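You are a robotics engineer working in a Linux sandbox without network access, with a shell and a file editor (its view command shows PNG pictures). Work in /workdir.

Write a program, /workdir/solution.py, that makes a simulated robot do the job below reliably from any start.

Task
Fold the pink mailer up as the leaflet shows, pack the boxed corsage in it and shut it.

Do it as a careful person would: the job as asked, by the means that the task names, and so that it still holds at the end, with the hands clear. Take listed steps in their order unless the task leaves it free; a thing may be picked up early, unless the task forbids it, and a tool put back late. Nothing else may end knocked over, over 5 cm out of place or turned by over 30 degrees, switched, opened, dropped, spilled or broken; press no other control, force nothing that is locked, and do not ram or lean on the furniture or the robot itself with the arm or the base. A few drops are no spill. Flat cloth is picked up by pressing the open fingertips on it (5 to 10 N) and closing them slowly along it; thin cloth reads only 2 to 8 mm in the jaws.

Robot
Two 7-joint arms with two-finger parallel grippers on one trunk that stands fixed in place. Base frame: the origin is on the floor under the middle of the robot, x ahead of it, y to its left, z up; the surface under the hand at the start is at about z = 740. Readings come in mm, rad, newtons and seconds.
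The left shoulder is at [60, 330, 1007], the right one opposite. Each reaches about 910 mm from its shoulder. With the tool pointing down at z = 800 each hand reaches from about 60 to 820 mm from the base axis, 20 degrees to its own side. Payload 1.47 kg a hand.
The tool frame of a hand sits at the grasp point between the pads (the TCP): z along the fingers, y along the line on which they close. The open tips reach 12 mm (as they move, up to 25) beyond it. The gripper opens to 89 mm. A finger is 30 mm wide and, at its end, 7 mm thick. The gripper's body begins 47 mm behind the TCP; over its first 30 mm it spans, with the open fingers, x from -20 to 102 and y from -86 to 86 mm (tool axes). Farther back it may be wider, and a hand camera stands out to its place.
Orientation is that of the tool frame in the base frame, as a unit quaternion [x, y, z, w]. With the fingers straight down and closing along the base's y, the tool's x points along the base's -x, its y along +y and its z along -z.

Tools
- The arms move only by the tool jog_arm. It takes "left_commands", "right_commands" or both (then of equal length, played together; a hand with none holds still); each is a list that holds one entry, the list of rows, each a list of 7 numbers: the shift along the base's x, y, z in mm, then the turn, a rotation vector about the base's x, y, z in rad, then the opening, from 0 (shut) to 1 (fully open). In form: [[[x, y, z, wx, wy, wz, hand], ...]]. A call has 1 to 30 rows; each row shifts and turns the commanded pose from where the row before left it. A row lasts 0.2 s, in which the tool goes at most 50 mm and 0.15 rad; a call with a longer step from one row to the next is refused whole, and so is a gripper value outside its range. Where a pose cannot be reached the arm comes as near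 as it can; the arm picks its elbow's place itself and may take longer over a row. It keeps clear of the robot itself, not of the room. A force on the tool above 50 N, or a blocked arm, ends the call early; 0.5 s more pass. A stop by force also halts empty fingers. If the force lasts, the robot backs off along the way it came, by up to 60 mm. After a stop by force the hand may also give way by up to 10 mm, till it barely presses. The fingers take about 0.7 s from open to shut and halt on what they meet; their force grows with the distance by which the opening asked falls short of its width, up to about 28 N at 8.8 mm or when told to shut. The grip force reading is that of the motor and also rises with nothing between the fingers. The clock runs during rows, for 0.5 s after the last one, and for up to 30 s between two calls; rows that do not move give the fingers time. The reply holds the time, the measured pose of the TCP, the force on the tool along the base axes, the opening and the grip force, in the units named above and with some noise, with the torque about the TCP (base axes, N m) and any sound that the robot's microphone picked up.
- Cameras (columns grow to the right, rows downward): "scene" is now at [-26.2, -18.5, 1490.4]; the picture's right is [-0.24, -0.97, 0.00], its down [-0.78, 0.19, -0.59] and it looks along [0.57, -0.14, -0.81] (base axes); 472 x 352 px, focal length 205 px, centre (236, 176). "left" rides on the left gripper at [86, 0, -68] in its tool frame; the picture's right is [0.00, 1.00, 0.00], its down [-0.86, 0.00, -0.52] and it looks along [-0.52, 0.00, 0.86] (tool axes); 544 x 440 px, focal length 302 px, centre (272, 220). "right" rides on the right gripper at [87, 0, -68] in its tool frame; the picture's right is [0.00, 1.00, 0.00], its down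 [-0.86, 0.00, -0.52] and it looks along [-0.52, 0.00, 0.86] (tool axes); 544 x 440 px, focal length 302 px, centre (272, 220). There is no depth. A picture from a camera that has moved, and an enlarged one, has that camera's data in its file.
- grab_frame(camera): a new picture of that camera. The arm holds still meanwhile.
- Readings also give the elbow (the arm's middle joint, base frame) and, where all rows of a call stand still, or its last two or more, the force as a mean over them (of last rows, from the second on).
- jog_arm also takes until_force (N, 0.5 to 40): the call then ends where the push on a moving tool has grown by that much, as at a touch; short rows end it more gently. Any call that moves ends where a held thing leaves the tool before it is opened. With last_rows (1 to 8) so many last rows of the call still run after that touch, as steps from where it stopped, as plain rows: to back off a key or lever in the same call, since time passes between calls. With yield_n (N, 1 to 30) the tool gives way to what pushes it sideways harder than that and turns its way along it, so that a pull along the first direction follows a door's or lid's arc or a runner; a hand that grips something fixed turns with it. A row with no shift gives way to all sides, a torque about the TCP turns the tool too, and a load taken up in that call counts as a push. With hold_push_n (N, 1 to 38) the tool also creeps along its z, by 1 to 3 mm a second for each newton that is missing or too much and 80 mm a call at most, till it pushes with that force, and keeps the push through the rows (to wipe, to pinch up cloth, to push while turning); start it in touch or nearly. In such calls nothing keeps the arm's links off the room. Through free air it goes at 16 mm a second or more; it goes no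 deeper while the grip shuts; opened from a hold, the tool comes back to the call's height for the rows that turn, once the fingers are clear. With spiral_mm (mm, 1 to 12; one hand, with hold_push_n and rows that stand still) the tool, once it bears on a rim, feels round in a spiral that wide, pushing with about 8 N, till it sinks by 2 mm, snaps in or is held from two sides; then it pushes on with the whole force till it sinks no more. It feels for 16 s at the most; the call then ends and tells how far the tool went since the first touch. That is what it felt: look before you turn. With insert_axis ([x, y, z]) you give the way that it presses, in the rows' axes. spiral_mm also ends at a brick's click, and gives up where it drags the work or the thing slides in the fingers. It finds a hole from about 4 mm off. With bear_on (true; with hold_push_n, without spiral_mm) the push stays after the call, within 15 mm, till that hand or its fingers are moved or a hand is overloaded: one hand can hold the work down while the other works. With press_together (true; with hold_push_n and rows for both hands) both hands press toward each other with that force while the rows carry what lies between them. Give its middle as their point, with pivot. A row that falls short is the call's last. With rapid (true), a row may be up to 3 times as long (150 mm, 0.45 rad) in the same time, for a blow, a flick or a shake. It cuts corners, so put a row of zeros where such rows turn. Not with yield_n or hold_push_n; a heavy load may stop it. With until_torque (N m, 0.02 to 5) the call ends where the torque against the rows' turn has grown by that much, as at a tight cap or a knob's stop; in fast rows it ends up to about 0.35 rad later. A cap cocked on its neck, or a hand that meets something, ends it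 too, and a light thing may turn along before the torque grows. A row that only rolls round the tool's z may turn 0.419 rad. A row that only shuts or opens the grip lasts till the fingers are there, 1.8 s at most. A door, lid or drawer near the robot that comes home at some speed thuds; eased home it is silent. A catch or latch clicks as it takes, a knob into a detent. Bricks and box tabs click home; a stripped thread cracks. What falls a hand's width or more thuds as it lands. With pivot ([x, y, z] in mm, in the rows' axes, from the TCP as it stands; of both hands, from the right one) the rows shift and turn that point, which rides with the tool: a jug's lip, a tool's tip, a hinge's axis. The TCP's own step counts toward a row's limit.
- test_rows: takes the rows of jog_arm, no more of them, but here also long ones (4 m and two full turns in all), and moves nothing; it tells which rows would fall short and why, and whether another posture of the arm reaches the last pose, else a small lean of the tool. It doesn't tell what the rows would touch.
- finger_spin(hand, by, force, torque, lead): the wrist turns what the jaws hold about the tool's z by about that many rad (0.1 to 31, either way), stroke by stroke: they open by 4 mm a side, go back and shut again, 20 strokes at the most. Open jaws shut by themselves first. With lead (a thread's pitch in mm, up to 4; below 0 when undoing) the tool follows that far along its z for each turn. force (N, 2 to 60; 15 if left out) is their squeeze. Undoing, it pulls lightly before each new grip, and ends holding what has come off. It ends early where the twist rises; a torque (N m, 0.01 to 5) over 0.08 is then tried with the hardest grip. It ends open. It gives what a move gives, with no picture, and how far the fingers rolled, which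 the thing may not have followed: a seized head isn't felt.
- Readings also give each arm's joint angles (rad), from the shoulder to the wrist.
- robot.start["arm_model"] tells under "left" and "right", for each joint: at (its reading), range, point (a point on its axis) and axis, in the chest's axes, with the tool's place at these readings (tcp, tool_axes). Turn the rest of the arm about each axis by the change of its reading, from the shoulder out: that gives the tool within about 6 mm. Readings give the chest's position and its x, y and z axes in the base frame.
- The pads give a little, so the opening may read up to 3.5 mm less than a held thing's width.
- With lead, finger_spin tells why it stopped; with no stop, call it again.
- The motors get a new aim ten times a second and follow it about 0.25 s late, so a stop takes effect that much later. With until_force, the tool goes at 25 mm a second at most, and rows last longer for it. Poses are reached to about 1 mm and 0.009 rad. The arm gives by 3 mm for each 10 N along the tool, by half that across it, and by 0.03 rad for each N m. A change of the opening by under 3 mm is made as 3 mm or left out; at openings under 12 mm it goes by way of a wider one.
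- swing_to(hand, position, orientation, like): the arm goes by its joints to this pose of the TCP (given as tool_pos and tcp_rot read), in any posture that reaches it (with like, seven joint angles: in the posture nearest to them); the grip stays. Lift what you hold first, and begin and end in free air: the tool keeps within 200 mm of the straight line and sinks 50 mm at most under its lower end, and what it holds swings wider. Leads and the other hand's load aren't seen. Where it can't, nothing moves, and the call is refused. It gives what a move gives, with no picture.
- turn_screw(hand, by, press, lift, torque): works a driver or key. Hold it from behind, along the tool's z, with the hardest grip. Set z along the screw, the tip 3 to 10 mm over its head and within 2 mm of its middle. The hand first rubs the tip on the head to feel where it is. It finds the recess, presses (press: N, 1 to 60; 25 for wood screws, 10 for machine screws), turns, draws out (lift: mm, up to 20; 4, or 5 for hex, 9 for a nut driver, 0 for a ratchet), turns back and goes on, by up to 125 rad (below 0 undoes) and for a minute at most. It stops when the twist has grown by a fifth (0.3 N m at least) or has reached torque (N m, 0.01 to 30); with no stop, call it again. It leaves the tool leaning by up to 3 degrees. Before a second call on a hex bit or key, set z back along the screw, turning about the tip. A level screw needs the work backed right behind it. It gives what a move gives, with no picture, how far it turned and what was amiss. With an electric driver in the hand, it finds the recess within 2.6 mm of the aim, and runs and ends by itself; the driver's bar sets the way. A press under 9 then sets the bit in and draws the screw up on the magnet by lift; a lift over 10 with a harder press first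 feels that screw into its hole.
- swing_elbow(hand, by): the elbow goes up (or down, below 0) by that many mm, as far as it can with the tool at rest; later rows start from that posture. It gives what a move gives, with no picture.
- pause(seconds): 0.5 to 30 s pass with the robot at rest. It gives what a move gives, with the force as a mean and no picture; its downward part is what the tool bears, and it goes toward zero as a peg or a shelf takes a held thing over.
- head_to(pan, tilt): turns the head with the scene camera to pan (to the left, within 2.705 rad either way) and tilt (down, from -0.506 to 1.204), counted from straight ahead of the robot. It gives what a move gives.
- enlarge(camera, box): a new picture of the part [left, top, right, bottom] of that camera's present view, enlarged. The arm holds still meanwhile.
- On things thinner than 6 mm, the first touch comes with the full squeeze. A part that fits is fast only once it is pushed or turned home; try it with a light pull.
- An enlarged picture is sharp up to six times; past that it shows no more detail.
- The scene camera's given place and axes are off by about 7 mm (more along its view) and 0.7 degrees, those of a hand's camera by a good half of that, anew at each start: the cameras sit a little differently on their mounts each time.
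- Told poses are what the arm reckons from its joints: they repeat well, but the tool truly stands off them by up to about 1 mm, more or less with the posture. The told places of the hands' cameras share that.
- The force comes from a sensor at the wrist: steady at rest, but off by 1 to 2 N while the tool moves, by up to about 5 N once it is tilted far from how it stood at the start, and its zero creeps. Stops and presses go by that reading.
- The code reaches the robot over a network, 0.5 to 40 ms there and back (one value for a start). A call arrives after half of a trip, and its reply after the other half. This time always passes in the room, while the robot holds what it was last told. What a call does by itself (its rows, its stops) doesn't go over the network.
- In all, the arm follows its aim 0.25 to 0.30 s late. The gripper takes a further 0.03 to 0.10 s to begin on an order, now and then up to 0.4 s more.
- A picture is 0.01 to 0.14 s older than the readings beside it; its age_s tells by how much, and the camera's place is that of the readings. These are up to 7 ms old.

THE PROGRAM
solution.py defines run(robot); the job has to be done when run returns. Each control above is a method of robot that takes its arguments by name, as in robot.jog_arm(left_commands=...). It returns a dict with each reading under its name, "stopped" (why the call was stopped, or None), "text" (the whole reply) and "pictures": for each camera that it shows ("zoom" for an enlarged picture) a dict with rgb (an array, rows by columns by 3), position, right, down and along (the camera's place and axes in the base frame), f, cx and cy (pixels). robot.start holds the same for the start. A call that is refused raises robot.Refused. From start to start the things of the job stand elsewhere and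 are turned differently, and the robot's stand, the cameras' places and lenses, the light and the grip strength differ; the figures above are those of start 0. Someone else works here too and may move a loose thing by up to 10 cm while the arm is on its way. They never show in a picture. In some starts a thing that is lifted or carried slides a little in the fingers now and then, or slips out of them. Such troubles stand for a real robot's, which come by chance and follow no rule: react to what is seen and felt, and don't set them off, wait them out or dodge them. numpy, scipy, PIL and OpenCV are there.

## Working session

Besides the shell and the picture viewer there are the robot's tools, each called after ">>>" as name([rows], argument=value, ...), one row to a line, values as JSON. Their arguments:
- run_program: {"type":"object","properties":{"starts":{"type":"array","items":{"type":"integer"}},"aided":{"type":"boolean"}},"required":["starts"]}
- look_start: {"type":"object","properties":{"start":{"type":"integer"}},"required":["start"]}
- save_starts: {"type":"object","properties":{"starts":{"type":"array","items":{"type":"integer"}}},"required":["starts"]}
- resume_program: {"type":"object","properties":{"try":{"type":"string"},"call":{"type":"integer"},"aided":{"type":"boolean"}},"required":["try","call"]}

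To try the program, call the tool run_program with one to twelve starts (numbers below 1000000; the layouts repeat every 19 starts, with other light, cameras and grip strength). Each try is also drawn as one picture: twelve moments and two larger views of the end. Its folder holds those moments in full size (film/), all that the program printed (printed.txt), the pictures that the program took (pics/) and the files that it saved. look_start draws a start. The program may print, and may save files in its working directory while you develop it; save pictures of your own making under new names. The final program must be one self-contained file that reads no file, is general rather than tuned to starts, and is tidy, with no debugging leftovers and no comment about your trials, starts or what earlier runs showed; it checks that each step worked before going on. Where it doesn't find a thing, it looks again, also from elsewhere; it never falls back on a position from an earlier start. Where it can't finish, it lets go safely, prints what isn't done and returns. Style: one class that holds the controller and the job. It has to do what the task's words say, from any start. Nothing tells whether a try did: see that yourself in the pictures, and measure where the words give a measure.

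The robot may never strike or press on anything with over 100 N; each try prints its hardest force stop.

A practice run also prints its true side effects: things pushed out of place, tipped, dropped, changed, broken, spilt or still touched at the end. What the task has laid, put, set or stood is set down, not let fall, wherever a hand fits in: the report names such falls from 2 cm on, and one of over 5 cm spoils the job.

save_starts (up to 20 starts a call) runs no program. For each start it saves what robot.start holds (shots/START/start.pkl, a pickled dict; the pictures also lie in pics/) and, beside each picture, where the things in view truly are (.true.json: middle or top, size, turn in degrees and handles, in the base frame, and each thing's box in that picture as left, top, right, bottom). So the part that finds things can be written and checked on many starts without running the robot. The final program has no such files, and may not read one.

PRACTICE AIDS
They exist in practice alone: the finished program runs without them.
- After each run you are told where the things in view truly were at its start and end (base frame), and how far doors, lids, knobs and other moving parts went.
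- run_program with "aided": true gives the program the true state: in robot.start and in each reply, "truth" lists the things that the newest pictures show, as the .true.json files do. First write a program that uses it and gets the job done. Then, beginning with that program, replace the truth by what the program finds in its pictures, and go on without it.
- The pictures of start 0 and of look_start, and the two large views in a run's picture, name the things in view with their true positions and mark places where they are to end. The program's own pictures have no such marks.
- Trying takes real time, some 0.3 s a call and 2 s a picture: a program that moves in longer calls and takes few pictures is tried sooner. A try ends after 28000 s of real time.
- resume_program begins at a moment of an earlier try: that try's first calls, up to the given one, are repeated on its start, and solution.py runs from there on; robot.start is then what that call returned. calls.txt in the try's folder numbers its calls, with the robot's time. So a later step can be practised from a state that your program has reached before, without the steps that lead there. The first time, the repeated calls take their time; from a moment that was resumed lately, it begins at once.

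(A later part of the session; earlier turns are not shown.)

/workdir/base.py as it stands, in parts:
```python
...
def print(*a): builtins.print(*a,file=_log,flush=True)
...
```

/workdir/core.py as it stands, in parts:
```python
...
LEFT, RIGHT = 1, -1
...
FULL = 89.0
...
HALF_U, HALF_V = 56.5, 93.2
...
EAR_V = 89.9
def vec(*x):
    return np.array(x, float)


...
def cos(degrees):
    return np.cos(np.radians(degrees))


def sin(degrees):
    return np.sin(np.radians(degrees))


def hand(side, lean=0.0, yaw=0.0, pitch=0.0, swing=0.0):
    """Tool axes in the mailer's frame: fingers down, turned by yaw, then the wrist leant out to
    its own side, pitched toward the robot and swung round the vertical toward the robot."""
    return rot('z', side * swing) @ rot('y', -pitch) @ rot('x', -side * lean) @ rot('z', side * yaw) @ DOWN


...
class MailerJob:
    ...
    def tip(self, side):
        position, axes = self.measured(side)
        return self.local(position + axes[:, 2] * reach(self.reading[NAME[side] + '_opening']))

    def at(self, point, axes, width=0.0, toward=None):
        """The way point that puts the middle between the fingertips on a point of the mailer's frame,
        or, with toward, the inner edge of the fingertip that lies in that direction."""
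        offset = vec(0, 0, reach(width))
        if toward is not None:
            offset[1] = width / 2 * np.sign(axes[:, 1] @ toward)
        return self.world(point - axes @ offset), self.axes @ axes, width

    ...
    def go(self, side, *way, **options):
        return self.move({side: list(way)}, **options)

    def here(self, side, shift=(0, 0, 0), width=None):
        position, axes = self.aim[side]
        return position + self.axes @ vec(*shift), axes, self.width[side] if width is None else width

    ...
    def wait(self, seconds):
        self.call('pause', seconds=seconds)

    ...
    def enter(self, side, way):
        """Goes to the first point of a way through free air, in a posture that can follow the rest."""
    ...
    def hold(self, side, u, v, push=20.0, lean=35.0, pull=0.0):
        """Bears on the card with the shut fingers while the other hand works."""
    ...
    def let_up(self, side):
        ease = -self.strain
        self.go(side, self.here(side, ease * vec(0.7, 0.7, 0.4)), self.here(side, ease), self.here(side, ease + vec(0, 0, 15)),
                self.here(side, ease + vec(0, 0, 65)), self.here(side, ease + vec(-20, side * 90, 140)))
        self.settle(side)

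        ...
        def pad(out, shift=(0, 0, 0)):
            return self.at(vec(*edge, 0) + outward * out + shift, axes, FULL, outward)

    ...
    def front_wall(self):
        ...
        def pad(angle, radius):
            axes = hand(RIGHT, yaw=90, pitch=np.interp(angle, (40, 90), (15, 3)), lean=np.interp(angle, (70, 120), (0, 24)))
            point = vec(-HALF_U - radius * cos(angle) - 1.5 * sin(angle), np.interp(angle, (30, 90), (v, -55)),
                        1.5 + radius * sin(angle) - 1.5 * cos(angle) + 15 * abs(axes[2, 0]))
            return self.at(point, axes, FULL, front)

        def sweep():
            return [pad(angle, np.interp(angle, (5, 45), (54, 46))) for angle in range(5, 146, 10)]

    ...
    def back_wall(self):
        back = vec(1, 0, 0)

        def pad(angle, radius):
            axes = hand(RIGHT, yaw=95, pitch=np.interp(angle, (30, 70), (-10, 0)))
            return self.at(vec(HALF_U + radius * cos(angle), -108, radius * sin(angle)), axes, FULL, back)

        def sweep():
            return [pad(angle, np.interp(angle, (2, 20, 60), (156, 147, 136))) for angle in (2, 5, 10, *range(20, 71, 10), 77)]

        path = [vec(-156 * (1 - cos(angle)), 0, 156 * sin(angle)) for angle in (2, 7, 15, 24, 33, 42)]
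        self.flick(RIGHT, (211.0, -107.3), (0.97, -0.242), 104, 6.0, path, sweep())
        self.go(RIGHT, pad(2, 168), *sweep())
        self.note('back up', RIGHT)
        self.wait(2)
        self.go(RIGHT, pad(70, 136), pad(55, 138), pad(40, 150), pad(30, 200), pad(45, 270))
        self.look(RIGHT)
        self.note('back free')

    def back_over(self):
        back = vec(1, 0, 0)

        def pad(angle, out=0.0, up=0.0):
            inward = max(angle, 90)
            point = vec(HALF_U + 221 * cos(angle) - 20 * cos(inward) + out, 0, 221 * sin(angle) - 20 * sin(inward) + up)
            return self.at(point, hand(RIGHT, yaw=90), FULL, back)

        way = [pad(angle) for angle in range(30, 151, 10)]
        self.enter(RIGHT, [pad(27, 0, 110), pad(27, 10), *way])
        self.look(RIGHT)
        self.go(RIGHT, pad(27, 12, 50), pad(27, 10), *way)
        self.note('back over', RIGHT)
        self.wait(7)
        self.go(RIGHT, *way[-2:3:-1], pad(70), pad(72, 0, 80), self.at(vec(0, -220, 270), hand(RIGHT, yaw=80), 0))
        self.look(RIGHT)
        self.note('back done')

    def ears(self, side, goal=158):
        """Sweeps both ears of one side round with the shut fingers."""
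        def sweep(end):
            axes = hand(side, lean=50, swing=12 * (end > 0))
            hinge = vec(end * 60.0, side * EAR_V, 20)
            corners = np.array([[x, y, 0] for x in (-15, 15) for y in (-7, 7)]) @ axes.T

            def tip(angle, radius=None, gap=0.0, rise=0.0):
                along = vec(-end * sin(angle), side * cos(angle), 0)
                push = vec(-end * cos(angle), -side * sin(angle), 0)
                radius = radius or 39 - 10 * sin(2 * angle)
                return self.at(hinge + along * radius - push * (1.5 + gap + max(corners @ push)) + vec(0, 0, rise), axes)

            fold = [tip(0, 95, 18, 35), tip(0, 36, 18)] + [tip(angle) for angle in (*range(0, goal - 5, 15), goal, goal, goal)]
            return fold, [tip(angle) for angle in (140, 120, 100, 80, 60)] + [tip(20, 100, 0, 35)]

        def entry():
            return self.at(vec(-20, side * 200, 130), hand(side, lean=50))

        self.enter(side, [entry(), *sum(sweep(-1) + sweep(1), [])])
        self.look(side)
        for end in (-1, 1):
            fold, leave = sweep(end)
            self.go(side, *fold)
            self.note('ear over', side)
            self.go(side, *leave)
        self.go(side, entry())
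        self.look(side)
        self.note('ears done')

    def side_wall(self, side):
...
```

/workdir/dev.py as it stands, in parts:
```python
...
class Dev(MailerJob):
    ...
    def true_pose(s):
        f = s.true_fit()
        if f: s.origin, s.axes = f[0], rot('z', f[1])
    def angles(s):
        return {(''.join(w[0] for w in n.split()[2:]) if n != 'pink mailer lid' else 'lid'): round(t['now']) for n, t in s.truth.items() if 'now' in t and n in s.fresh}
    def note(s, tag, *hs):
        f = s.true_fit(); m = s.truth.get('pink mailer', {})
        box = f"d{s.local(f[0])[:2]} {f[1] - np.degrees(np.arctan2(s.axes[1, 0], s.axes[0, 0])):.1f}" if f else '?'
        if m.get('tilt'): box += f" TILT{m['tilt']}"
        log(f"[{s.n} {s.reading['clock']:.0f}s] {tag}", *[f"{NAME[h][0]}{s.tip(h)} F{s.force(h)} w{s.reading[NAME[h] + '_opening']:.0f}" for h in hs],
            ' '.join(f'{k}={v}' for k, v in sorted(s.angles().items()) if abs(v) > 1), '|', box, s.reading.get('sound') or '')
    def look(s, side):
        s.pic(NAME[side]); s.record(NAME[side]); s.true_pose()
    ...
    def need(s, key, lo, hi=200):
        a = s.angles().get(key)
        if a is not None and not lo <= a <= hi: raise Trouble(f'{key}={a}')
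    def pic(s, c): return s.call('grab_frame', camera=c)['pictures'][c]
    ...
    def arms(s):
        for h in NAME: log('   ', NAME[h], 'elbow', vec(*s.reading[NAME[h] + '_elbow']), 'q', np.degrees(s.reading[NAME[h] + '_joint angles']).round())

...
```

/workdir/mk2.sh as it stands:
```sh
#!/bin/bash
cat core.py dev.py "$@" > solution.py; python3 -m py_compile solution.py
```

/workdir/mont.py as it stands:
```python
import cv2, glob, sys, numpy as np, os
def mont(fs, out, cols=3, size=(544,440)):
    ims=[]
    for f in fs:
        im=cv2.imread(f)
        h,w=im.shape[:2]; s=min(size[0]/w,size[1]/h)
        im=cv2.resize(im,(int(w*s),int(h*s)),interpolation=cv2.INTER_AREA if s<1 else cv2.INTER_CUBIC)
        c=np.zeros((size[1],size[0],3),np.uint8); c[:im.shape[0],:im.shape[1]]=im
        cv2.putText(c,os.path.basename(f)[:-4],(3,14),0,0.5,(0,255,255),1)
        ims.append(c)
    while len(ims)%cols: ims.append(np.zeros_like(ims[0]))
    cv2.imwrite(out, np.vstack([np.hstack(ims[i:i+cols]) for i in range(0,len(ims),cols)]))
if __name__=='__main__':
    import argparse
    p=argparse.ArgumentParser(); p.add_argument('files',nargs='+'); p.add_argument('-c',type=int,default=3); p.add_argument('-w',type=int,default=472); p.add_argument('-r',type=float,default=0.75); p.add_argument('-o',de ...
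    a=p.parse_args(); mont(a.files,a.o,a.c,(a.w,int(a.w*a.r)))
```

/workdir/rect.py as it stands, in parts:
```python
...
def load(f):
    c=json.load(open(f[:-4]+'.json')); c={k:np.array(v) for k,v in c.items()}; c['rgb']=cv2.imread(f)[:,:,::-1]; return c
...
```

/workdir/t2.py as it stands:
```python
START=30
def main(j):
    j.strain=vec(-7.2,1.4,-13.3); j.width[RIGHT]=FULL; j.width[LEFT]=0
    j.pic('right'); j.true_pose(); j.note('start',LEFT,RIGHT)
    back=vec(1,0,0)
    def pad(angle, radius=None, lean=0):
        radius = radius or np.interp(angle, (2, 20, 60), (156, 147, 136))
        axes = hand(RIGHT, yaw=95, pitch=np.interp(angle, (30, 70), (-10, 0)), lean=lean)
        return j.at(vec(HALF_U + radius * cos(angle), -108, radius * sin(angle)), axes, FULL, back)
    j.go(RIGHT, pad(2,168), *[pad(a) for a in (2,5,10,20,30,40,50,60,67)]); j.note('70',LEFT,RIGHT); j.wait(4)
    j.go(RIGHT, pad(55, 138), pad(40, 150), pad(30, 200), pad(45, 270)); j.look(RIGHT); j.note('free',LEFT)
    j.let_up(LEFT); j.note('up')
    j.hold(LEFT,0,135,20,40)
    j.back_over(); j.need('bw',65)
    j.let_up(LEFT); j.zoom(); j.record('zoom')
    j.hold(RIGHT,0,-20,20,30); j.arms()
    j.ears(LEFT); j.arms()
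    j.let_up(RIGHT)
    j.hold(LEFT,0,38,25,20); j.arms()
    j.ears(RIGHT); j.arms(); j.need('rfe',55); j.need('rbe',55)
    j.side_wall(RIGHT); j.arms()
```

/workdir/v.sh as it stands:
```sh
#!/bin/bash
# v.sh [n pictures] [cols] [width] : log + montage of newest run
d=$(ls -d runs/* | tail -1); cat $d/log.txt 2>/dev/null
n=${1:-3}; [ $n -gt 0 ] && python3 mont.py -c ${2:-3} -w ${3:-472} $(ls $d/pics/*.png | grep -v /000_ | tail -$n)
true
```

```bash
cd /workdir; ./v.sh 6 3 420
```

```text
[31 55s] start l[34.  29.7  4.5] F[ 0.3 -0.2 35.4] w0 r[ 183. -100.  106.] F[0.2 0.7 0.4] w89 bw=7 fw=80 lid=-2 | d[0. 0.] -0.0 
[32 58s] 70 l[33.9 29.7  4.5] F[ 0.8 -0.3 34.9] w0 r[  65.5 -103.9  125.9] F[ 2.5 -0.2  1.1] w89 bw=62 fw=80 lid=12 rlw=4 | d[0. 0.] -0.0 
[35 64s] free l[34.1 29.8  4.5] F[ 0.5 -0.1 35.4] w0 bw=28 fw=80 | d[0. 0.] -0.0 
OFF 36 left [ -8.8   0.8 -14. ] 0.02 [ 0.4  0.  -0.1] []
[36 66s] up bw=28 fw=80 | d[-0.2  0.2] -0.0 
[40 71s] hold l[ -0.  134.9   5.6] F[-1.6 -2.9 20.8] w0 bw=28 fw=80 | d[-0.1 -0.1] -0.1 
[43 78s] back over r[-161.1    0.2  100. ] F[ 0.1 -0.7  1.2] w89 bw=137 fw=80 lbe=-3 lid=18 tf=3 | d[0.1 0.1] 0.1 
[46 89s] back done bw=80 fw=80 lid=8 tf=2 | d[0. 0.] 0.0 
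OFF 47 left [-2.5  1.6 -6. ] 0.01 [ 0.5  0.  -0.1] []
[49 91s] plan right stay 4.43 best 1.70 [-39. -44.  75. 142.  82.  64. 170.] bw=80 fw=80 lid=8 tf=2 | d[0.1 0.2] 0.2 
[54 102s] hold r[ -0.3 -19.8   3.7] F[-2.4 -2.  20.2] w0 bw=79 fw=80 lid=8 | d[0.8 0.6] -0.6 
    left elbow [  21.   323.  1301.9] q [-21. -18.  -7. 150.  33.  74. 133.]
    right elbow [  -4.1 -106.1 1193.1] q [-62. -47. 110. 134. 105.  54. 158.]
[57 108s] ear over l[-26.6  53.6  19.2] F[ 0.6  0.6 -0.5] w0 bw=79 fw=76 lfe=155 lid=8 | d[0. 0.] 0.0 
[59 115s] ear over l[27.9 53.4 19. ] F[-0.8  0.2  0.1] w0 bw=72 fw=75 lbe=154 lfe=80 lid=7 | d[0.2 0. ] 0.0 
[62 119s] ears done bw=72 fw=75 lbe=82 lfe=80 lid=7 | d[0. 0.] 0.0 
    left elbow [  57.   339.9 1304. ] q [-18. -10. -11. 150.  41.  75. 125.]
    right elbow [  -4.1 -106.1 1193.1] q [-62. -47. 110. 134. 105.  54. 158.]
OFF 63 right [-3.4 -1.7 -9.4] 0.011 [ 0.1  0.4 -0.2] []
[63 121s] plan left stay 1.33 best 0.40 [-46. -44.  53. 152.  58.  73. 149.] lfe=80 lid=7 tf=2 | d[ 0.4 -0.2] 0.2 
[68 129s] hold l[-0.1 38.5  3.1] F[-3.8  0.1 26.9] w0 bw=72 fw=76 lbe=82 lfe=80 lid=7 | d[-0.1  0. ] 0.0 
    left elbow [  56.1  190.9 1269.8] q [-67. -25.  96. 153.  78.  43. 142.]
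    right elbow [ -79.  -204.1 1237.9] q [-28. -43.  63. 149.  77.  63. 170.]
[68 129s] plan right stay 4.19 best 1.01 [ -7. -26.  22. 165.  78.  59. 140.] bw=72 fw=76 lbe=82 lfe=80 lid=7 | d[-0.1  0. ] 0.0 
[72 136s] ear over r[-27.1 -53.2  20.1] F[ 1.1 -0.1 -0.1] w0 bw=72 fw=76 lbe=82 lfe=80 lid=7 rfe=156 | d[ 0.1 -0.1] 0.1 
[74 144s] ear over r[ 27.4 -52.8  19.6] F[-0.2 -0.2  0.2] w0 bw=73 fw=76 lbe=82 lfe=80 lid=7 rbe=153 rfe=81 | d[ 0.3 -0.1] 0.1 
[77 147s] ears done bw=73 fw=76 lbe=82 lfe=80 lid=7 rbe=82 rfe=81 | d[0. 0.] 0.0 
    left elbow [  57.2  191.1 1269.8] q [-67. -25.  96. 153.  78.  43. 141.]
    right elbow [ -19.  -337.2 1293.9] q [  9. -25.   7. 166.  74.  52. 143.]
[77 147s] plan right stay 7.02 best 2.71 [   3.  -15.   37.  144.   14.   47. -148.] bw=73 fw=76 lbe=82 lfe=80 lid=7 rbe=82 rfe=81 | d[0. 0.] 0.0 
[83 160s] flicked 0.6 r[   0.2 -130.6   57.4] F[ 0.9 -2.6  1.9] w89 bw=73 fw=76 lbe=82 lfe=80 lid=7 rbe=82 rfe=81 riw=60 rwt=14 | d[0.2 0.1] 0.0 
[84 161s] released bw=73 fw=76 lbe=82 lfe=80 lid=7 rbe=82 rfe=81 riw=27 | d[0.2 0.1] 0.0 
[85 164s] side up r[  0.1 -37.9  88.8] F[ 1.1 -0.2  1.6] w45 bw=73 fw=76 lbe=82 lfe=80 lid=7 rbe=85 rfe=85 riw=70 row=77 rwt=14 | d[0.2 0.1] 0.0 
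[87 167s] side free bw=73 fw=76 lbe=82 lfe=80 lid=7 rbe=82 rfe=81 riw=33 rwt=2 | d[0. 0.] 0.0 
[88 170s] rolled r[  0.6 -82.5  59.6] F[0.8 0.  2.2] w34 bw=73 fw=76 lbe=82 lfe=80 lid=7 rbe=89 rfe=89 riw=88 row=88 rwt=14 | d[-0.1 -0.1] -0.1 
OFF 89 right [1.  1.5 5.6] 0.006 [-2.  -3.6 13.3] []
[89 171s] down r[  1.1 -76.6  33.7] F[-2.  -3.6 13.3] w36 bw=73 fw=76 lbe=82 lfe=80 lid=7 rbe=91 rfe=92 riw=121 row=91 rwt=15 | d[-0.1 -0.1] -0.1 
OFF 90 right [ 0.9  8.6 10.5] 0.019 [-3.8  7.4 17.3] []
[90 173s] closing r[  1.2 -79.2  31. ] F[-3.8  7.4 17.3] w32 bw=74 fw=76 lbe=82 lfe=80 lid=7 rbe=89 rfe=90 riw=117 row=90 rwt=25 | d[-0.1 -0.1] -0.1 
OFF 91 right [ 1.3  9.8 12.6] 0.017 [-4.4  7.  22.1] []
[91 174s] pinched r[  1.5 -79.8  29.3] F[-4.4  7.  22.1] w31 bw=74 fw=76 lbe=82 lfe=80 lid=7 rbe=89 rfe=90 riw=116 row=90 rwt=30 | d[-0.1 -0.1] -0.1 
    left elbow [  57.2  191.1 1269.8] q [-67. -25.  96. 153.  78.  43. 141.]
    right elbow [ 167.1 -266.2 1276.9] q [  18.   16.   32.  133.  -14.   34. -117.]
```

```bash
cd /workdir && ls runs/024_start3/pics runs/024_start3/film; tail -12 runs/024_start3/calls.txt
```

```text
runs/024_start3/film:
00_54s.png
01_69s.png
02_78s.png
03_91s.png
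04_91s.png
05_102s.png
06_110s.png
07_125s.png
08_136s.png
09_153s.png
10_164s.png
11_174s.png

runs/024_start3/pics:
041_right.json
041_right.png
046_right.json
046_right.png
049_left.json
049_left.png
054_right.json
054_right.png
060_right.json
060_right.png
063_scene.json
063_scene.png
064_zoom.json
064_zoom.png
068_right.json
068_right.png
073_left.json
073_left.png
081_left.json
081_left.png
086_left.json
086_left.png
091_right.json
091_right.png
099_right.json
099_right.png
103_right.json
103_right.png
111_right.json
111_right.png
80 154.4 s grab_frame
81 155.8 s jog_arm
82 157.2 s jog_arm
83 159.8 s jog_arm
84 160.7 s jog_arm
85 164.5 s jog_arm
86 166.8 s jog_arm
87 166.9 s grab_frame
88 169.8 s jog_arm
89 171.0 s jog_arm
90 172.7 s jog_arm
91 174.1 s jog_arm
```

View /workdir/runs/024_start3/film.png

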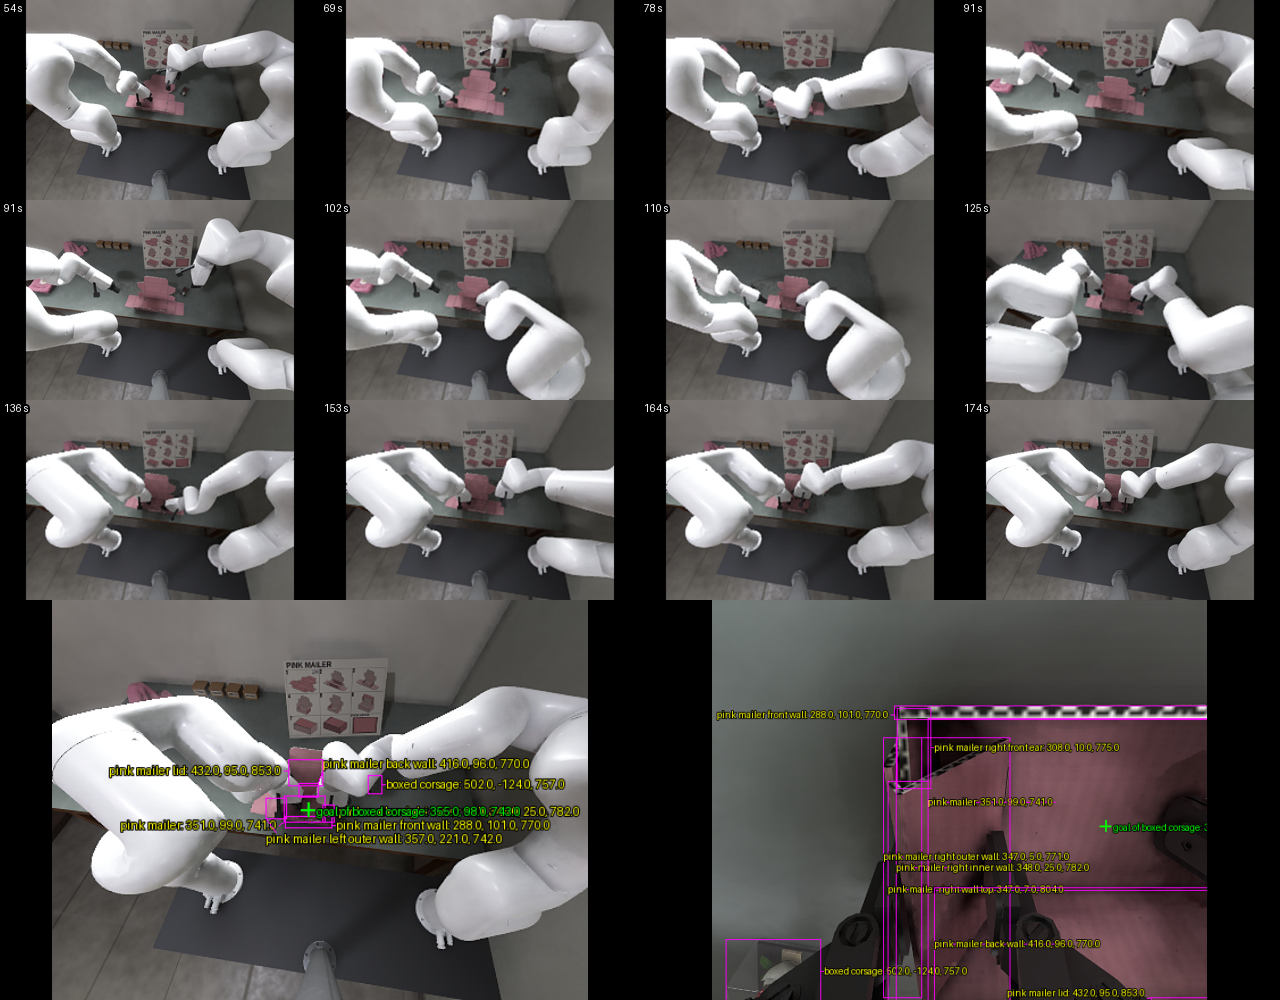

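```bash
cd /workdir && grep -h -E "1[456][0-9]" runs/01[0-4]*/log.txt | grep -i -E "fw|front" | cut -c1-220 | head -20; python3 - <<'E'
import json
t=json.load(open('/workdir/shots/3/pics/000_scene.true.json'))
t=t if isinstance(t,list) else t.get('things',t)
for x in t:
    if 'inner wall' in x['name'] or 'wall top' in x['name'] or 'front wall' in x['name'] or 'ear' in x['name']: print(x)
E
```

```text
th150 [-26.2 -21.1  25.7] [-6.6  0.3  2.3] [3.8 0.5 5.1] fw=90.3 lbe=0.5 rbe=2.2 rfe=0.5 riw=1.3 rlw=1.4 row=2.6 rwt=2.3 | box [-74.4  32.9  12. ] y7.0 t5
th165 [-18.9 -20.9  19.3] [-6.9 -1.3  9.8] [2.7 0.6 3.4] fw=90.3 lbe=0.5 rbe=1.3 rfe=1.0 riw=1.3 rlw=1.4 rwt=1.3 | box [-62.3  33.3   1. ] y6.0 t0
th150 [-19.9 -54.4  28.6] [-7.6 -3.7  8.9] [ 0.2  1.6 33.7] fw=143.6 lfe=-18.6 rfe=-18.6 | box [ 1.  -0.1  1. ] y-86.0 t0
th165 [-14.  -53.8  18.9] [-5.8 -3.2  9.3] [ 0.2  2.2 35.9] fw=158.3 lfe=-69.1 rfe=-69.1 | box [ 1.  -0.1  1. ] y-86.0 t0
th178 [-13.5 -53.8  16.5] [-14.6  -6.3  25. ] [ 0.9  1.9 34.9] fw=161.1 lfe=-77.9 rfe=-75.5 | box [ 1.  -0.1  1. ] y-86.0 t0
th132 [-29.  -55.2  35.9] [-2.4 -0.5  1.8] [-0.1  1.5 34.1] fw=129.5 | box [ 1.  -0.1  1. ] y-86.0 t0 197 142.3
{'name': 'pink mailer right back ear', 'centre': [413.0, -36.0, 741.0], 'handles': [[407.0, -55.0, 741.0]], 'moves': 'turns', 'axis': [-0.99, 0.12, 0.0], 'pivot': [419.0, -11.0, 741.0], 'now': 0.0, 'shut_open': [90.0, 0.0], 'box': [253, 169, 266, 181]}
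{'name': 'pink mailer right inner wall', 'centre': [320.0, -98.0, 741.0], 'handles': [[318.0, -119.0, 741.0]], 'moves': 'turns', 'axis': [-0.99, 0.12, 0.0], 'pivot': [324.0, -69.0, 741.0], 'now': 0.0, 'shut_open': [90.0, 0.0], 'box': [264, 183, 282, 209]}
{'name': 'pink mailer right wall top', 'centre': [324.0, -66.0, 741.0], 'moves': 'turns', 'axis': [-0.99, 0.12, 0.0], 'pivot': [325.0, -62.0, 741.0], 'now': 0.0, 'shut_open': [90.0, 0.0], 'box': [262, 183, 268, 206]}
{'name': 'pink mailer left inner wall', 'centre': [367.0, 275.0, 741.0], 'handles': [[370.0, 297.0, 741.0]], 'moves': 'turns', 'axis': [0.99, -0.12, 0.0], 'pivot': [364.0, 247.0, 741.0], 'now': 0.0, 'shut_open': [90.0, 0.0], 'box': [177, 165, 198, 188]}
{'name': 'pink mailer left wall top', 'centre': [363.0, 243.0, 741.0], 'moves': 'turns', 'axis': [0.99, -0.12, 0.0], 'pivot': [363.0, 240.0, 741.0], 'now': 0.0, 'shut_open': [90.0, 0.0], 'box': [189, 168, 199, 189]}
{'name': 'pink mailer left back ear', 'centre': [442.0, 192.0, 741.0], 'handles': [[441.0, 212.0, 741.0]], 'moves': 'turns', 'axis': [0.99, -0.12, 0.0], 'pivot': [441.0, 167.0, 741.0], 'now': 0.0, 'shut_open': [90.0, 0.0], 'box': [202, 159, 217, 170]}
{'name': 'pink mailer left front ear', 'centre': [274.0, 213.0, 741.0], 'handles': [[280.0, 232.0, 741.0]], 'moves': 'turns', 'axis': [0.99, -0.12, 0.0], 'pivot': [269.0, 189.0, 741.0], 'now': -0.0, 'shut_open': [90.0, 0.0], 'box': [189, 191, 204, 205]}
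```

```bash
cd /workdir
python3 - <<'E'
c=open('core.py').read()
c=c.replace("for angle in range(5, 146, 10)]","for angle in (*range(5, 146, 10), 153, 159)]")
c=c.replace("for angle in (2, 5, 10, *range(20, 71, 10), 77)]","for angle in (2, 5, 10, *range(20, 61, 10), 72)]")
c=c.replace("self.go(RIGHT, pad(70, 136), pad(55, 138)","self.go(RIGHT, pad(55, 138)")
a=c.index("    def back_over(self):"); b=c.index("    def ears(self")
c=c[:a]+'''    def back_over(self):
        def finger(angle, radius=201, out=0.0, up=0.0):
            inward = max(angle, 90)
            point = vec(HALF_U + 8.5 + (radius + 20) * cos(angle) - 20 * cos(inward) + out, 0,
                        2 + (radius + 20) * sin(angle) - 20 * sin(inward) + up)
            return self.at(point, hand(RIGHT, yaw=90))

        way = [finger(angle) for angle in range(30, 141, 10)]
        way += [finger(142, 160), finger(142, 120), finger(145, 85), finger(150, 80), finger(154, 80)]
        self.enter(RIGHT, [finger(25, up=110), finger(25, out=10), *way])
        self.look(RIGHT)
        self.go(RIGHT, finger(25, out=12, up=50), finger(25, out=10), *way)
        self.note('back over', RIGHT)
        self.wait(7)
        self.go(RIGHT, finger(144, 85), finger(138, 130), finger(135, 185), *way[9:3:-1], finger(72, up=80),
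                self.at(vec(0, -220, 270), hand(RIGHT, yaw=80)))
        self.look(RIGHT)
        self.note('back done')

    def nudge(self, side):
        """Pushes the front and the back wall upright again after the ears have pressed them outward."""
        for end in (-1, 1):
            def finger(gap, v, z=42):
                return self.at(vec(end * (HALF_U + 16.5 + gap), side * v, z), hand(side, lean=50))

            self.go(side, finger(25, 170, 70), finger(22, 78), finger(8, 78), finger(-3, 78), finger(-3, 78), finger(-3, 78))
            self.note('nudged', side)
            self.go(side, finger(8, 78), finger(22, 78), finger(25, 170, 70))
        self.note('nudge done')

'''+c[b:]
c=c.replace("hinge = vec(end * 60.0, side * EAR_V, 20)","hinge = vec(end * 58.0, side * EAR_V, 16)")
c=c.replace("fold = [tip(0, 95, 18, 35), tip(0, 36, 18)]","fold = [tip(0, 95, 26, 35), tip(0, 36, 26)]")
open('core.py','w').write(c)
t=open('t2.py').read()
t=t.replace("    j.let_up(LEFT); j.note('up')\n","""    front=vec(-1,0,0)
    def fp(angle, radius=46):
        axes = hand(RIGHT, yaw=90, pitch=3, lean=np.interp(angle, (70, 120), (10, 24)))
        return j.at(vec(-HALF_U - radius * cos(angle) - 1.5 * sin(angle), -55, 1.5 + radius * sin(angle) - 1.5 * cos(angle) + 15 * abs(axes[2, 0])), axes, FULL, front)
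    j.go(RIGHT, j.at(vec(60,-170,200),hand(RIGHT,yaw=90),FULL), fp(65,130), fp(60,60))
    for top,w in ((145,0),(145,0),(159,7)):
        way=[fp(a) for a in (65,80,95,110,125,138,top-6,top)]
        j.go(RIGHT,*way); j.note('over',RIGHT,LEFT)
        if w: j.wait(w)
        j.go(RIGHT,*way[::-1]); j.note('rest')
    j.go(RIGHT,fp(70,130),j.at(vec(60,-170,200),hand(RIGHT,yaw=90),0))
    j.let_up(LEFT); j.note('up')
""").replace("j.hold(LEFT,0,135,20,40)","j.hold(LEFT,0,150,20,40)").replace("    j.side_wall(RIGHT)","    j.nudge(RIGHT)\n    j.side_wall(RIGHT)").replace("; j.arms()","")
open('t2.py','w').write(t)
E
./mk2.sh t2.py
```

```text
(no output)
```

>>> resume_program(try="020_start3", call=30, aided=true)

```text
start 3: the program ran to its end; ended at 208 s after 74 calls; force stops 0; side effects: mailer is still touched; mailer right side is still touched; mailer right inner is still touched; picture: runs/025_start3/film.png
truly, at the start (base frame, mm): pink mailer middle [344.0, 89.0, 741.0], turned -97.0 degrees; boxed corsage middle [502.0, -124.0, 757.0], turned 157.0 degrees; pink mailer inside top [348.0, 88.0, 743.0], turned -97.0 degrees; pink mailer right back ear middle [413.0, -36.0, 741.0], turned to 0.0 degrees (shut 90.0, open 0.0); pink mailer right lid wing middle [501.0, -35.0, 741.0], turned to 0.0 degrees (shut 90.0, open 0.0); pink mailer right inner wall middle [320.0, -98.0, 741.0], turned to 0.0 degrees (shut 90.0, open 0.0); pink mailer right wall top middle [324.0, -66.0, 741.0], turned to 0.0 degrees (shut 90.0, open 0.0); pink mailer right outer wall middle [328.0, -33.0, 741.0], turned to -0.0 degrees (shut 90.0, open 0.0); pink mailer left inner wall middle [367.0, 275.0, 741.0], turned to 0.0 degrees (shut 90.0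, open 0.0); pink mailer left wall top middle [363.0, 243.0, 741.0], turned to 0.0 degrees (shut 90.0, open 0.0); pink mailer left outer wall middle [359.0, 211.0, 741.0], turned to -0.0 degrees (shut 90.0, open 0.0); pink mailer left back ear middle [442.0, 192.0, 741.0], turned to 0.0 degrees (shut 90.0, open 0.0); pink mailer left front ear middle [274.0, 213.0, 741.0], turned to -0.0 degrees (shut 90.0, open 0.0); pink mailer lid middle [513.0, 67.0, 741.0], turned to -0.0 degrees (shut 90.0, open 0.0); pink mailer back wall middle [429.0, 78.0, 741.0], turned to -0.0 degrees (shut 90.0, open 0.0); pink mailer left lid wing middle [527.0, 170.0, 741.0], turned to 0.0 degrees (shut 90.0, open 0.0)
truly, at the end (base frame, mm): pink mailer middle [361.0, 108.0, 741.0], turned -85.0 degrees; boxed corsage middle [502.0, -124.0, 757.0], turned 157.0 degrees; pink mailer inside top [365.0, 108.0, 743.0], turned -85.0 degrees; pink mailer right inner wall middle [367.0, 34.0, 782.0], turned to 115.7 degrees (shut 90.0, open 0.0); pink mailer right wall top middle [369.0, 16.0, 804.0], turned to 30.8 degrees (shut 90.0, open 0.0); pink mailer right outer wall middle [369.0, 15.0, 771.0], turned to 89.6 degrees (shut 90.0, open 0.0); pink mailer right front ear middle [334.0, 15.0, 772.0], turned to 89.5 degrees (shut 90.0, open 0.0); pink mailer right back ear middle [409.0, 21.0, 775.0], turned to 89.4 degrees (shut 90.0, open 0.0); pink mailer left front ear middle [317.0, 200.0, 772.0], turned to 77.6 degrees (shut 90.0, open 0.0); pink mailer left back ear middle [393.0, 205.0, 775.0], turned to 80.5 degrees (shut 90.0, open 0.0); pink mailer front wall middle [301.0, 103.0, 771.0], turned to 83.4 degrees (shut 90.0, open 0.0); pink mailer back wall middle [425.0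, 113.0, 770.0], turned to 74.3 degrees (shut 90.0, open 0.0); pink mailer left outer wall middle [350.0, 230.0, 742.0], turned to 0.5 degrees (shut 90.0, open 0.0); pink mailer right lid wing middle [444.0, 12.0, 854.0], turned to 18.4 degrees (shut 90.0, open 0.0); pink mailer left wall top middle [348.0, 263.0, 742.0], turned to -0.1 degrees (shut 90.0, open 0.0); pink mailer lid middle [442.0, 115.0, 853.0], turned to 6.5 degrees (shut 90.0, open 0.0)
truly, parts that move: pink mailer right back ear turns from 90 (shut) to 0 (open) degrees: 0 at the start, -23.9 to 154.3 on the way, 89.4 at the end; pink mailer right lid wing turns from 90 (shut) to 0 (open) degrees: 0 at the start, 0 to 41.8 on the way, 18.4 at the end; pink mailer right inner wall turns from 90 (shut) to 0 (open) degrees: 0 at the start, 0 to 121.2 on the way, 115.7 at the end; pink mailer right wall top turns from 90 (shut) to 0 (open) degrees: 0 at the start, -0.3 to 30.8 on the way, 30.8 at the end; pink mailer right outer wall turns from 90 (shut) to 0 (open) degrees: -0 at the start, -0 to 90.5 on the way, 89.6 at the end; pink mailer left inner wall turns from 90 (shut) to 0 (open) degrees: 0 at the start, 0 to 0.5 on the way, 0.1 at the end; pink mailer left wall top turns from 90 (shut) to 0 (open) degrees: 0 at the start, -0.4 to 0 on the way, -0.1 at the end; pink mailer left outer wall turns from 90 (shut) to 0 (open) degrees: -0 at the start, -0.1 to 0.6 on the way, 0.5 at the end
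```

```bash
cd /workdir; ./v.sh 6 3 420
```

```text
[31 55s] start l[34.  29.7  4.5] F[ 0.3 -0.2 35.4] w0 r[ 183. -100.  106.] F[0.2 0.7 0.4] w89 bw=7 fw=80 lid=-2 | d[0. 0.] -0.0 
[32 58s] 70 l[33.9 29.8  4.5] F[ 0.5 -0.1 35.6] w0 r[  65.8 -103.9  125.2] F[2.4 0.2 0.5] w89 bw=62 fw=80 lid=12 rlw=3 | d[-0.2  0.2] -0.0 
[35 64s] free l[34.3 29.6  4.5] F[ 0.6 -0.3 35.5] w0 bw=28 fw=80 | d[0. 0.] 0.0 
[37 69s] over r[ 22.6 -54.4  39.4] F[-4.8 -2.   8.1] w89 l[34.2 29.6  4.5] F[ 0.3  0.  35.8] w0 bw=28 fw=140 lfe=-8 rfe=-8 | d[0.2 0. ] -0.0 
[38 71s] rest bw=28 fw=81 | d[0.2 0. ] -0.0 
[39 73s] over r[ 22.6 -54.1  39.2] F[-5.  -1.2  7.1] w89 l[34.3 29.6  4.5] F[ 0.7 -0.3 35.1] w0 bw=28 fw=139 lfe=-8 rfe=-8 | d[0.2 0. ] -0.0 
[40 76s] rest bw=28 fw=82 | d[0.2 0. ] -0.0 
OFF 41 right [-3.9  1.1  6. ] 0.028 [-9.4 -5.7 19.4] []
[41 78s] over r[ 26.1 -54.   33.9] F[-9.4 -5.7 19.4] w89 l[34.3 29.6  4.5] F[ 0.8 -0.1 35.1] w0 bw=28 fw=146 lfe=-23 rfe=-23 | d[0.2 0. ] -0.0 
[43 88s] rest bw=28 fw=92 lfe=-30 rfe=-30 | d[0.4 0. ] 0.0 
OFF 45 left [ -8.3   0.7 -15. ] 0.023 [ 0.2  0.1 -0.6] []
[45 92s] up bw=28 fw=92 lfe=-30 | d[0. 0.] 0.0 
[49 97s] hold l[ -0.3 150.1   5.6] F[-1.5 -3.1 20.7] w0 bw=28 fw=92 lfe=-30 | d[-0.3 -0.3] -0.1 
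OFF 52 right [1.2 3.4 9.4] 0.012 [-0.7 -3.7 18.8] []
[52 104s] back over r[-5.1  3.8 46.4] F[-0.7 -3.7 18.8] w0 bw=141 fw=91 lbe=-7 lfe=-30 lid=19 rbe=-7 rfe=-30 | d[0. 0.] 0.0 
[55 116s] back done bw=86 fw=89 lbe=-10 lfe=-30 lid=7 rbe=-10 rfe=-30 | d[0. 0.] 0.0 
OFF 56 left [-2.2  0.6 -7.1] 0.01 [ 0.1 -0.2 -0.5] []
[58 118s] plan right stay 4.40 best 1.68 [-39. -43.  75. 142.  82.  64. 170.] fw=89 lbe=-10 lfe=-30 lid=7 rbe=-10 rfe=-30 | d[ 0.  -0.2] -0.1 
[63 129s] hold r[  0.8 -19.6   3.8] F[-2.  -2.3 20. ] w0 bw=85 fw=89 lbe=-10 lfe=-30 lid=7 rbe=-10 rfe=-30 | d[2. 6.] 1.0 
[66 134s] ear over l[-24.8  53.6  16.6] F[ 0.4  0.5 -0.6] w0 bw=85 fw=86 lbe=-10 lfe=157 lid=7 rbe=-10 rfe=-30 | d[0. 0.] 0.0 
[68 141s] ear over l[25.6 53.8 17. ] F[-0.8  0.2 -0.3] w0 bw=80 fw=85 lbe=154 lfe=81 lid=6 rbe=-10 rfe=-30 | d[0.4 0. ] 0.0 
[71 144s] ears done bw=80 fw=85 lbe=80 lfe=78 lid=6 rbe=-10 rfe=-30 | d[0. 0.] 0.0 
OFF 72 right [ -3.7  -1.5 -10.2] 0.011 [ 0.4 -0.3 -0.3] []
[72 146s] plan left stay 1.36 best 0.40 [-46. -45.  52. 153.  57.  73. 150.] lfe=78 lid=6 rbe=-10 rfe=-30 | d[-0.2 -0. ] -0.0 
[77 153s] hold l[-0.4 38.1  3.1] F[-4.3  1.2 27.8] w0 bw=80 fw=85 lbe=80 lfe=78 lid=6 rbe=-10 rfe=-30 | d[ 0.1 -0.2] 0.0 
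[77 153s] plan right stay 4.76 best 1.02 [-42. -38.  53. 162.  86.  79. 137.] bw=80 fw=85 lbe=80 lfe=78 lid=6 rbe=-10 rfe=-30 | d[ 0.1 -0.2] 0.0 
[81 160s] ear over r[-24.3 -53.6  16. ] F[ 1.1  0.  -0.3] w0 bw=80 fw=86 lbe=80 lfe=78 lid=6 rbe=-10 rfe=158 | d[0.3 0.1] 0.1 
[83 167s] ear over r[ 25.7 -53.5  16.1] F[-0.2 -0.  -0.1] w0 bw=80 fw=84 lbe=80 lfe=78 lid=6 rbe=154 rfe=82 | d[0.5 0.1] -0.2 
[86 172s] ears done bw=80 fw=84 lbe=80 lfe=78 lid=6 rbe=80 rfe=73 | d[0. 0.] 0.0 
[87 174s] nudged r[-69.6 -77.8  41.5] F[-1.6  1.  -1. ] w0 bw=80 fw=92 lbe=80 lfe=78 lid=6 rbe=80 rfe=73 | d[0.6 0.1] 0.3 
OFF 89 right [ 7.7 -6.4  2.2] 0.013 [  3.5 -11.7   6.5] []
[89 179s] nudged r[ 77.9 -84.4  44.2] F[  3.5 -11.7   6.5] w0 bw=78 fw=92 lbe=80 lfe=78 lid=8 rbe=112 rfe=73 rlw=42 | d[5.8 3.6] 4.6 
[90 180s] nudge done bw=73 fw=92 lbe=81 lfe=78 lid=7 rbe=80 rlw=18 | d[8.2 4.4] 6.1 
[90 180s] plan right stay 8.35 best 2.87 [   3.  -13.   37.  143.   12.   47. -148.] bw=73 fw=92 lbe=81 lfe=78 lid=7 rbe=80 rlw=18 | d[8.2 4.4] 6.1 
[96 194s] flicked 0.7 r[   0.2 -131.9   57.3] F[ 1.  -2.2  1.2] w89 bw=73 fw=92 lbe=81 lfe=78 lid=7 rbe=80 rfe=77 riw=60 rlw=18 rwt=13 | d[-0. -0.] -0.0 
[97 194s] released bw=73 fw=91 lbe=81 lfe=78 lid=7 rbe=80 rfe=77 riw=27 rlw=18 | d[-0. -0.] -0.0 
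[98 198s] side up r[  0.2 -38.5  88.7] F[ 1.2 -0.6  1.7] w45 bw=73 fw=84 lbe=81 lfe=78 lid=7 rbe=84 rfe=87 riw=71 rlw=18 row=76 rwt=14 | d[-0. -0.] -0.0 
[100 201s] side free bw=73 fw=84 lbe=81 lfe=78 lid=7 rbe=80 rfe=82 riw=33 rwt=2 | d[0. 0.] 0.0 
[101 204s] rolled r[  0.6 -83.1  59.2] F[0.9 0.1 2.5] w34 bw=73 fw=83 lbe=81 lfe=78 lid=7 rbe=89 rfe=89 riw=90 rlw=18 row=88 rwt=14 | d[-0. -0.] -0.0 
OFF 102 right [1.  1.1 5.8] 0.006 [-1.5 -1.9 12.3] []
[102 205s] down r[  1.2 -77.1  33.9] F[-1.5 -1.9 12.3] w36 bw=73 fw=83 lbe=81 lfe=78 lid=6 rbe=91 rfe=91 riw=121 rlw=18 row=90 rwt=15 | d[-0. -0.] -0.0 
OFF 103 right [ 1.   8.8 11. ] 0.016 [-3.5  7.  18.3] []
[103 206s] closing r[  1.3 -79.2  31.5] F[-3.5  7.  18.3] w32 bw=74 fw=83 lbe=81 lfe=78 lid=6 rbe=89 rfe=90 riw=117 rlw=18 row=90 rwt=25 | d[-0. -0.] -0.0 
OFF 104 right [ 1.   9.3 12.4] 0.023 [-4.3  7.5 22.4] []
[104 208s] pinched r[  1.3 -80.2  29.1] F[-4.3  7.5 22.4] w30 bw=74 fw=83 lbe=80 lfe=78 lid=6 rbe=89 rfe=90 riw=116 rlw=18 row=90 rwt=31 | d[-0. -0.] -0.0 
```

```bash
cd /workdir
python3 - <<'E'
c=open('core.py').read()
c=c.replace("for angle in (*range(5, 146, 10), 153, 159)]","for angle in range(5, 146, 10)]")
a=c.index("    def nudge(self"); b=c.index("    def ears(self")
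c=c[:a]+c[b:]
c=c.replace("""        way = [finger(angle) for angle in range(30, 141, 10)]
        way += [finger(142, 160), finger(142, 120), finger(145, 85), finger(150, 80), finger(154, 80)]
""","""        way = [finger(angle) for angle in range(30, 151, 10)]
""").replace("self.go(RIGHT, finger(144, 85), finger(138, 130), finger(135, 185), *way[9:3:-1], finger(72, up=80),","self.go(RIGHT, *way[-2:3:-1], finger(72, up=80),")
open('core.py','w').write(c)
E
cat > t2.py <<'E'
START=46
def main(j):
    j.strain=vec(-2.4,0.8,-7.6); j.width[RIGHT]=0; j.width[LEFT]=0
    j.pic('left'); j.pic('right'); j.true_pose(); j.note('start',LEFT,RIGHT)
    j.ears(RIGHT); j.arms()
    side=RIGHT
    def f(z,w,v=EAR_V,pitch=8,u=0): return j.at(vec(u,side*v,z),hand(side,lean=2,pitch=pitch),w)
    j.enter(side,[f(150,56,120),f(80,56,95),f(20,56,95),f(8,0)]); j.look(side); j.arms()
    j.go(side,f(80,56,95),f(24,56,95),f(22,20,92),f(22,0),f(22,0),f(22,0)); j.note('gripped',side)
    for push in (15,25,36):
        j.go(side,*[j.here(side,(-0.3,0,0))]*8,hold_push_n=push,bear_on=True,insert_axis=[0,0,-1]); j.note(f'push {push}',side)
    j.pic('right'); j.note('seen')
    if min(j.angles().get('fw',0),j.angles().get('bw',0))<89:
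        t=j.tip(side)
        j.go(side,*[f(t[2],0,-t[1],p,t[0]) for p in (0,8,16,8,0,8,16,8,8,8)],hold_push_n=25,bear_on=True,insert_axis=[0,0,-1]); j.note('rocked',side)
    j.let_up(LEFT)
    j.ears(LEFT); j.arms(); j.need('lfe',55); j.need('lbe',55)
    j.side_wall(LEFT); j.arms(); j.pic('left')
E
./mk2.sh t2.py
```

```text
(no output)
```

>>> resume_program(try="024_start3", call=46, aided=true)

```text
start 3: the program ran to its end; ended at 170 s after 44 calls; force stops 0; side effects: mailer is still touched; mailer right side is still touched; mailer left side is still touched; mailer left inner is still touched; picture: runs/026_start3/film.png
truly, at the start (base frame, mm): pink mailer middle [344.0, 89.0, 741.0], turned -97.0 degrees; boxed corsage middle [502.0, -124.0, 757.0], turned 157.0 degrees; pink mailer inside top [348.0, 88.0, 743.0], turned -97.0 degrees; pink mailer right back ear middle [413.0, -36.0, 741.0], turned to 0.0 degrees (shut 90.0, open 0.0); pink mailer right lid wing middle [501.0, -35.0, 741.0], turned to 0.0 degrees (shut 90.0, open 0.0); pink mailer right inner wall middle [320.0, -98.0, 741.0], turned to 0.0 degrees (shut 90.0, open 0.0); pink mailer right wall top middle [324.0, -66.0, 741.0], turned to 0.0 degrees (shut 90.0, open 0.0); pink mailer right outer wall middle [328.0, -33.0, 741.0], turned to -0.0 degrees (shut 90.0, open 0.0); pink mailer left inner wall middle [367.0, 275.0, 741.0], turned to 0.0 degrees (shut 90.0, open 0.0); pink mailer left wall top middle [363.0, 243.0, 741.0], turned to 0.0 degrees (shut 90.0, open 0.0); pink mailer left outer wall middle [359.0, 211.0, 741.0], turned to -0.0 degrees (shut 90.0, open 0.0); pink mailer left back ear middle [442.0, 192.0, 741.0], turned to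 0.0 degrees (shut 90.0, open 0.0); pink mailer left front ear middle [274.0, 213.0, 741.0], turned to -0.0 degrees (shut 90.0, open 0.0); pink mailer lid middle [513.0, 67.0, 741.0], turned to -0.0 degrees (shut 90.0, open 0.0); pink mailer back wall middle [429.0, 78.0, 741.0], turned to -0.0 degrees (shut 90.0, open 0.0); pink mailer left lid wing middle [527.0, 170.0, 741.0], turned to 0.0 degrees (shut 90.0, open 0.0)
truly, at the end (base frame, mm): pink mailer middle [353.0, 101.0, 741.0], turned -93.0 degrees; boxed corsage middle [502.0, -124.0, 757.0], turned 157.0 degrees; pink mailer inside top [357.0, 100.0, 743.0], turned -93.0 degrees; pink mailer left inner wall middle [357.0, 175.0, 782.0], turned to 114.5 degrees (shut 90.0, open 0.0); pink mailer left wall top middle [358.0, 192.0, 803.0], turned to 33.6 degrees (shut 90.0, open 0.0); pink mailer left outer wall middle [358.0, 194.0, 771.0], turned to 89.5 degrees (shut 90.0, open 0.0); pink mailer right outer wall middle [346.0, -22.0, 742.0], turned to 0.8 degrees (shut 90.0, open 0.0); pink mailer left front ear middle [318.0, 193.0, 775.0], turned to 89.4 degrees (shut 90.0, open 0.0); pink mailer right front ear middle [283.0, -11.0, 769.0], turned to -1.0 degrees (shut 90.0, open 0.0); pink mailer right wall top middle [345.0, -55.0, 742.0], turned to -0.3 degrees (shut 90.0, open 0.0); pink mailer right back ear middle [411.0, -17.0, 769.0], turned to -1.0 degrees (shut 90.0, open 0.0); pink mailer right inner wall middle [343.0, -87.0, 743.0], turned to 0.2 degrees (shut 90.0, open 0.0); pink mailer back wall middle [417.0, 97.0, 770.0], turned to 75.0 degrees (shut 90.0, open 0.0); pink mailer front wall middle [289.0, 104.0, 770.0], turned to 75.6 degrees (shut 90.0, open 0.0); pink mailer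 lid middle [432.0, 96.0, 853.0], turned to 7.3 degrees (shut 90.0, open 0.0); pink mailer tuck flap middle [442.0, 96.0, 933.0], turned to 1.4 degrees (shut 90.0, open 0.0)
truly, parts that move: pink mailer right back ear turns from 90 (shut) to 0 (open) degrees: 0 at the start, -3.8 to 0 on the way, -1 at the end; pink mailer right lid wing turns from 90 (shut) to 0 (open) degrees: 0 at the start, 0 to 3.5 on the way, 1.2 at the end; pink mailer right inner wall turns from 90 (shut) to 0 (open) degrees: 0 at the start, 0 to 0.3 on the way, 0.2 at the end; pink mailer right wall top turns from 90 (shut) to 0 (open) degrees: 0 at the start, -0.3 to 0 on the way, -0.3 at the end; pink mailer right outer wall turns from 90 (shut) to 0 (open) degrees: -0 at the start, -0 to 0.8 on the way, 0.8 at the end; pink mailer left inner wall turns from 90 (shut) to 0 (open) degrees: 0 at the start, 0 to 120.9 on the way, 114.5 at the end; pink mailer left wall top turns from 90 (shut) to 0 (open) degrees: 0 at the start, 0 to 33.6 on the way, 33.6 at the end; pink mailer left outer wall turns from 90 (shut) to 0 (open) degrees: -0 at the start, -0.1 to 89.9 on the way, 89.5 at the end
```

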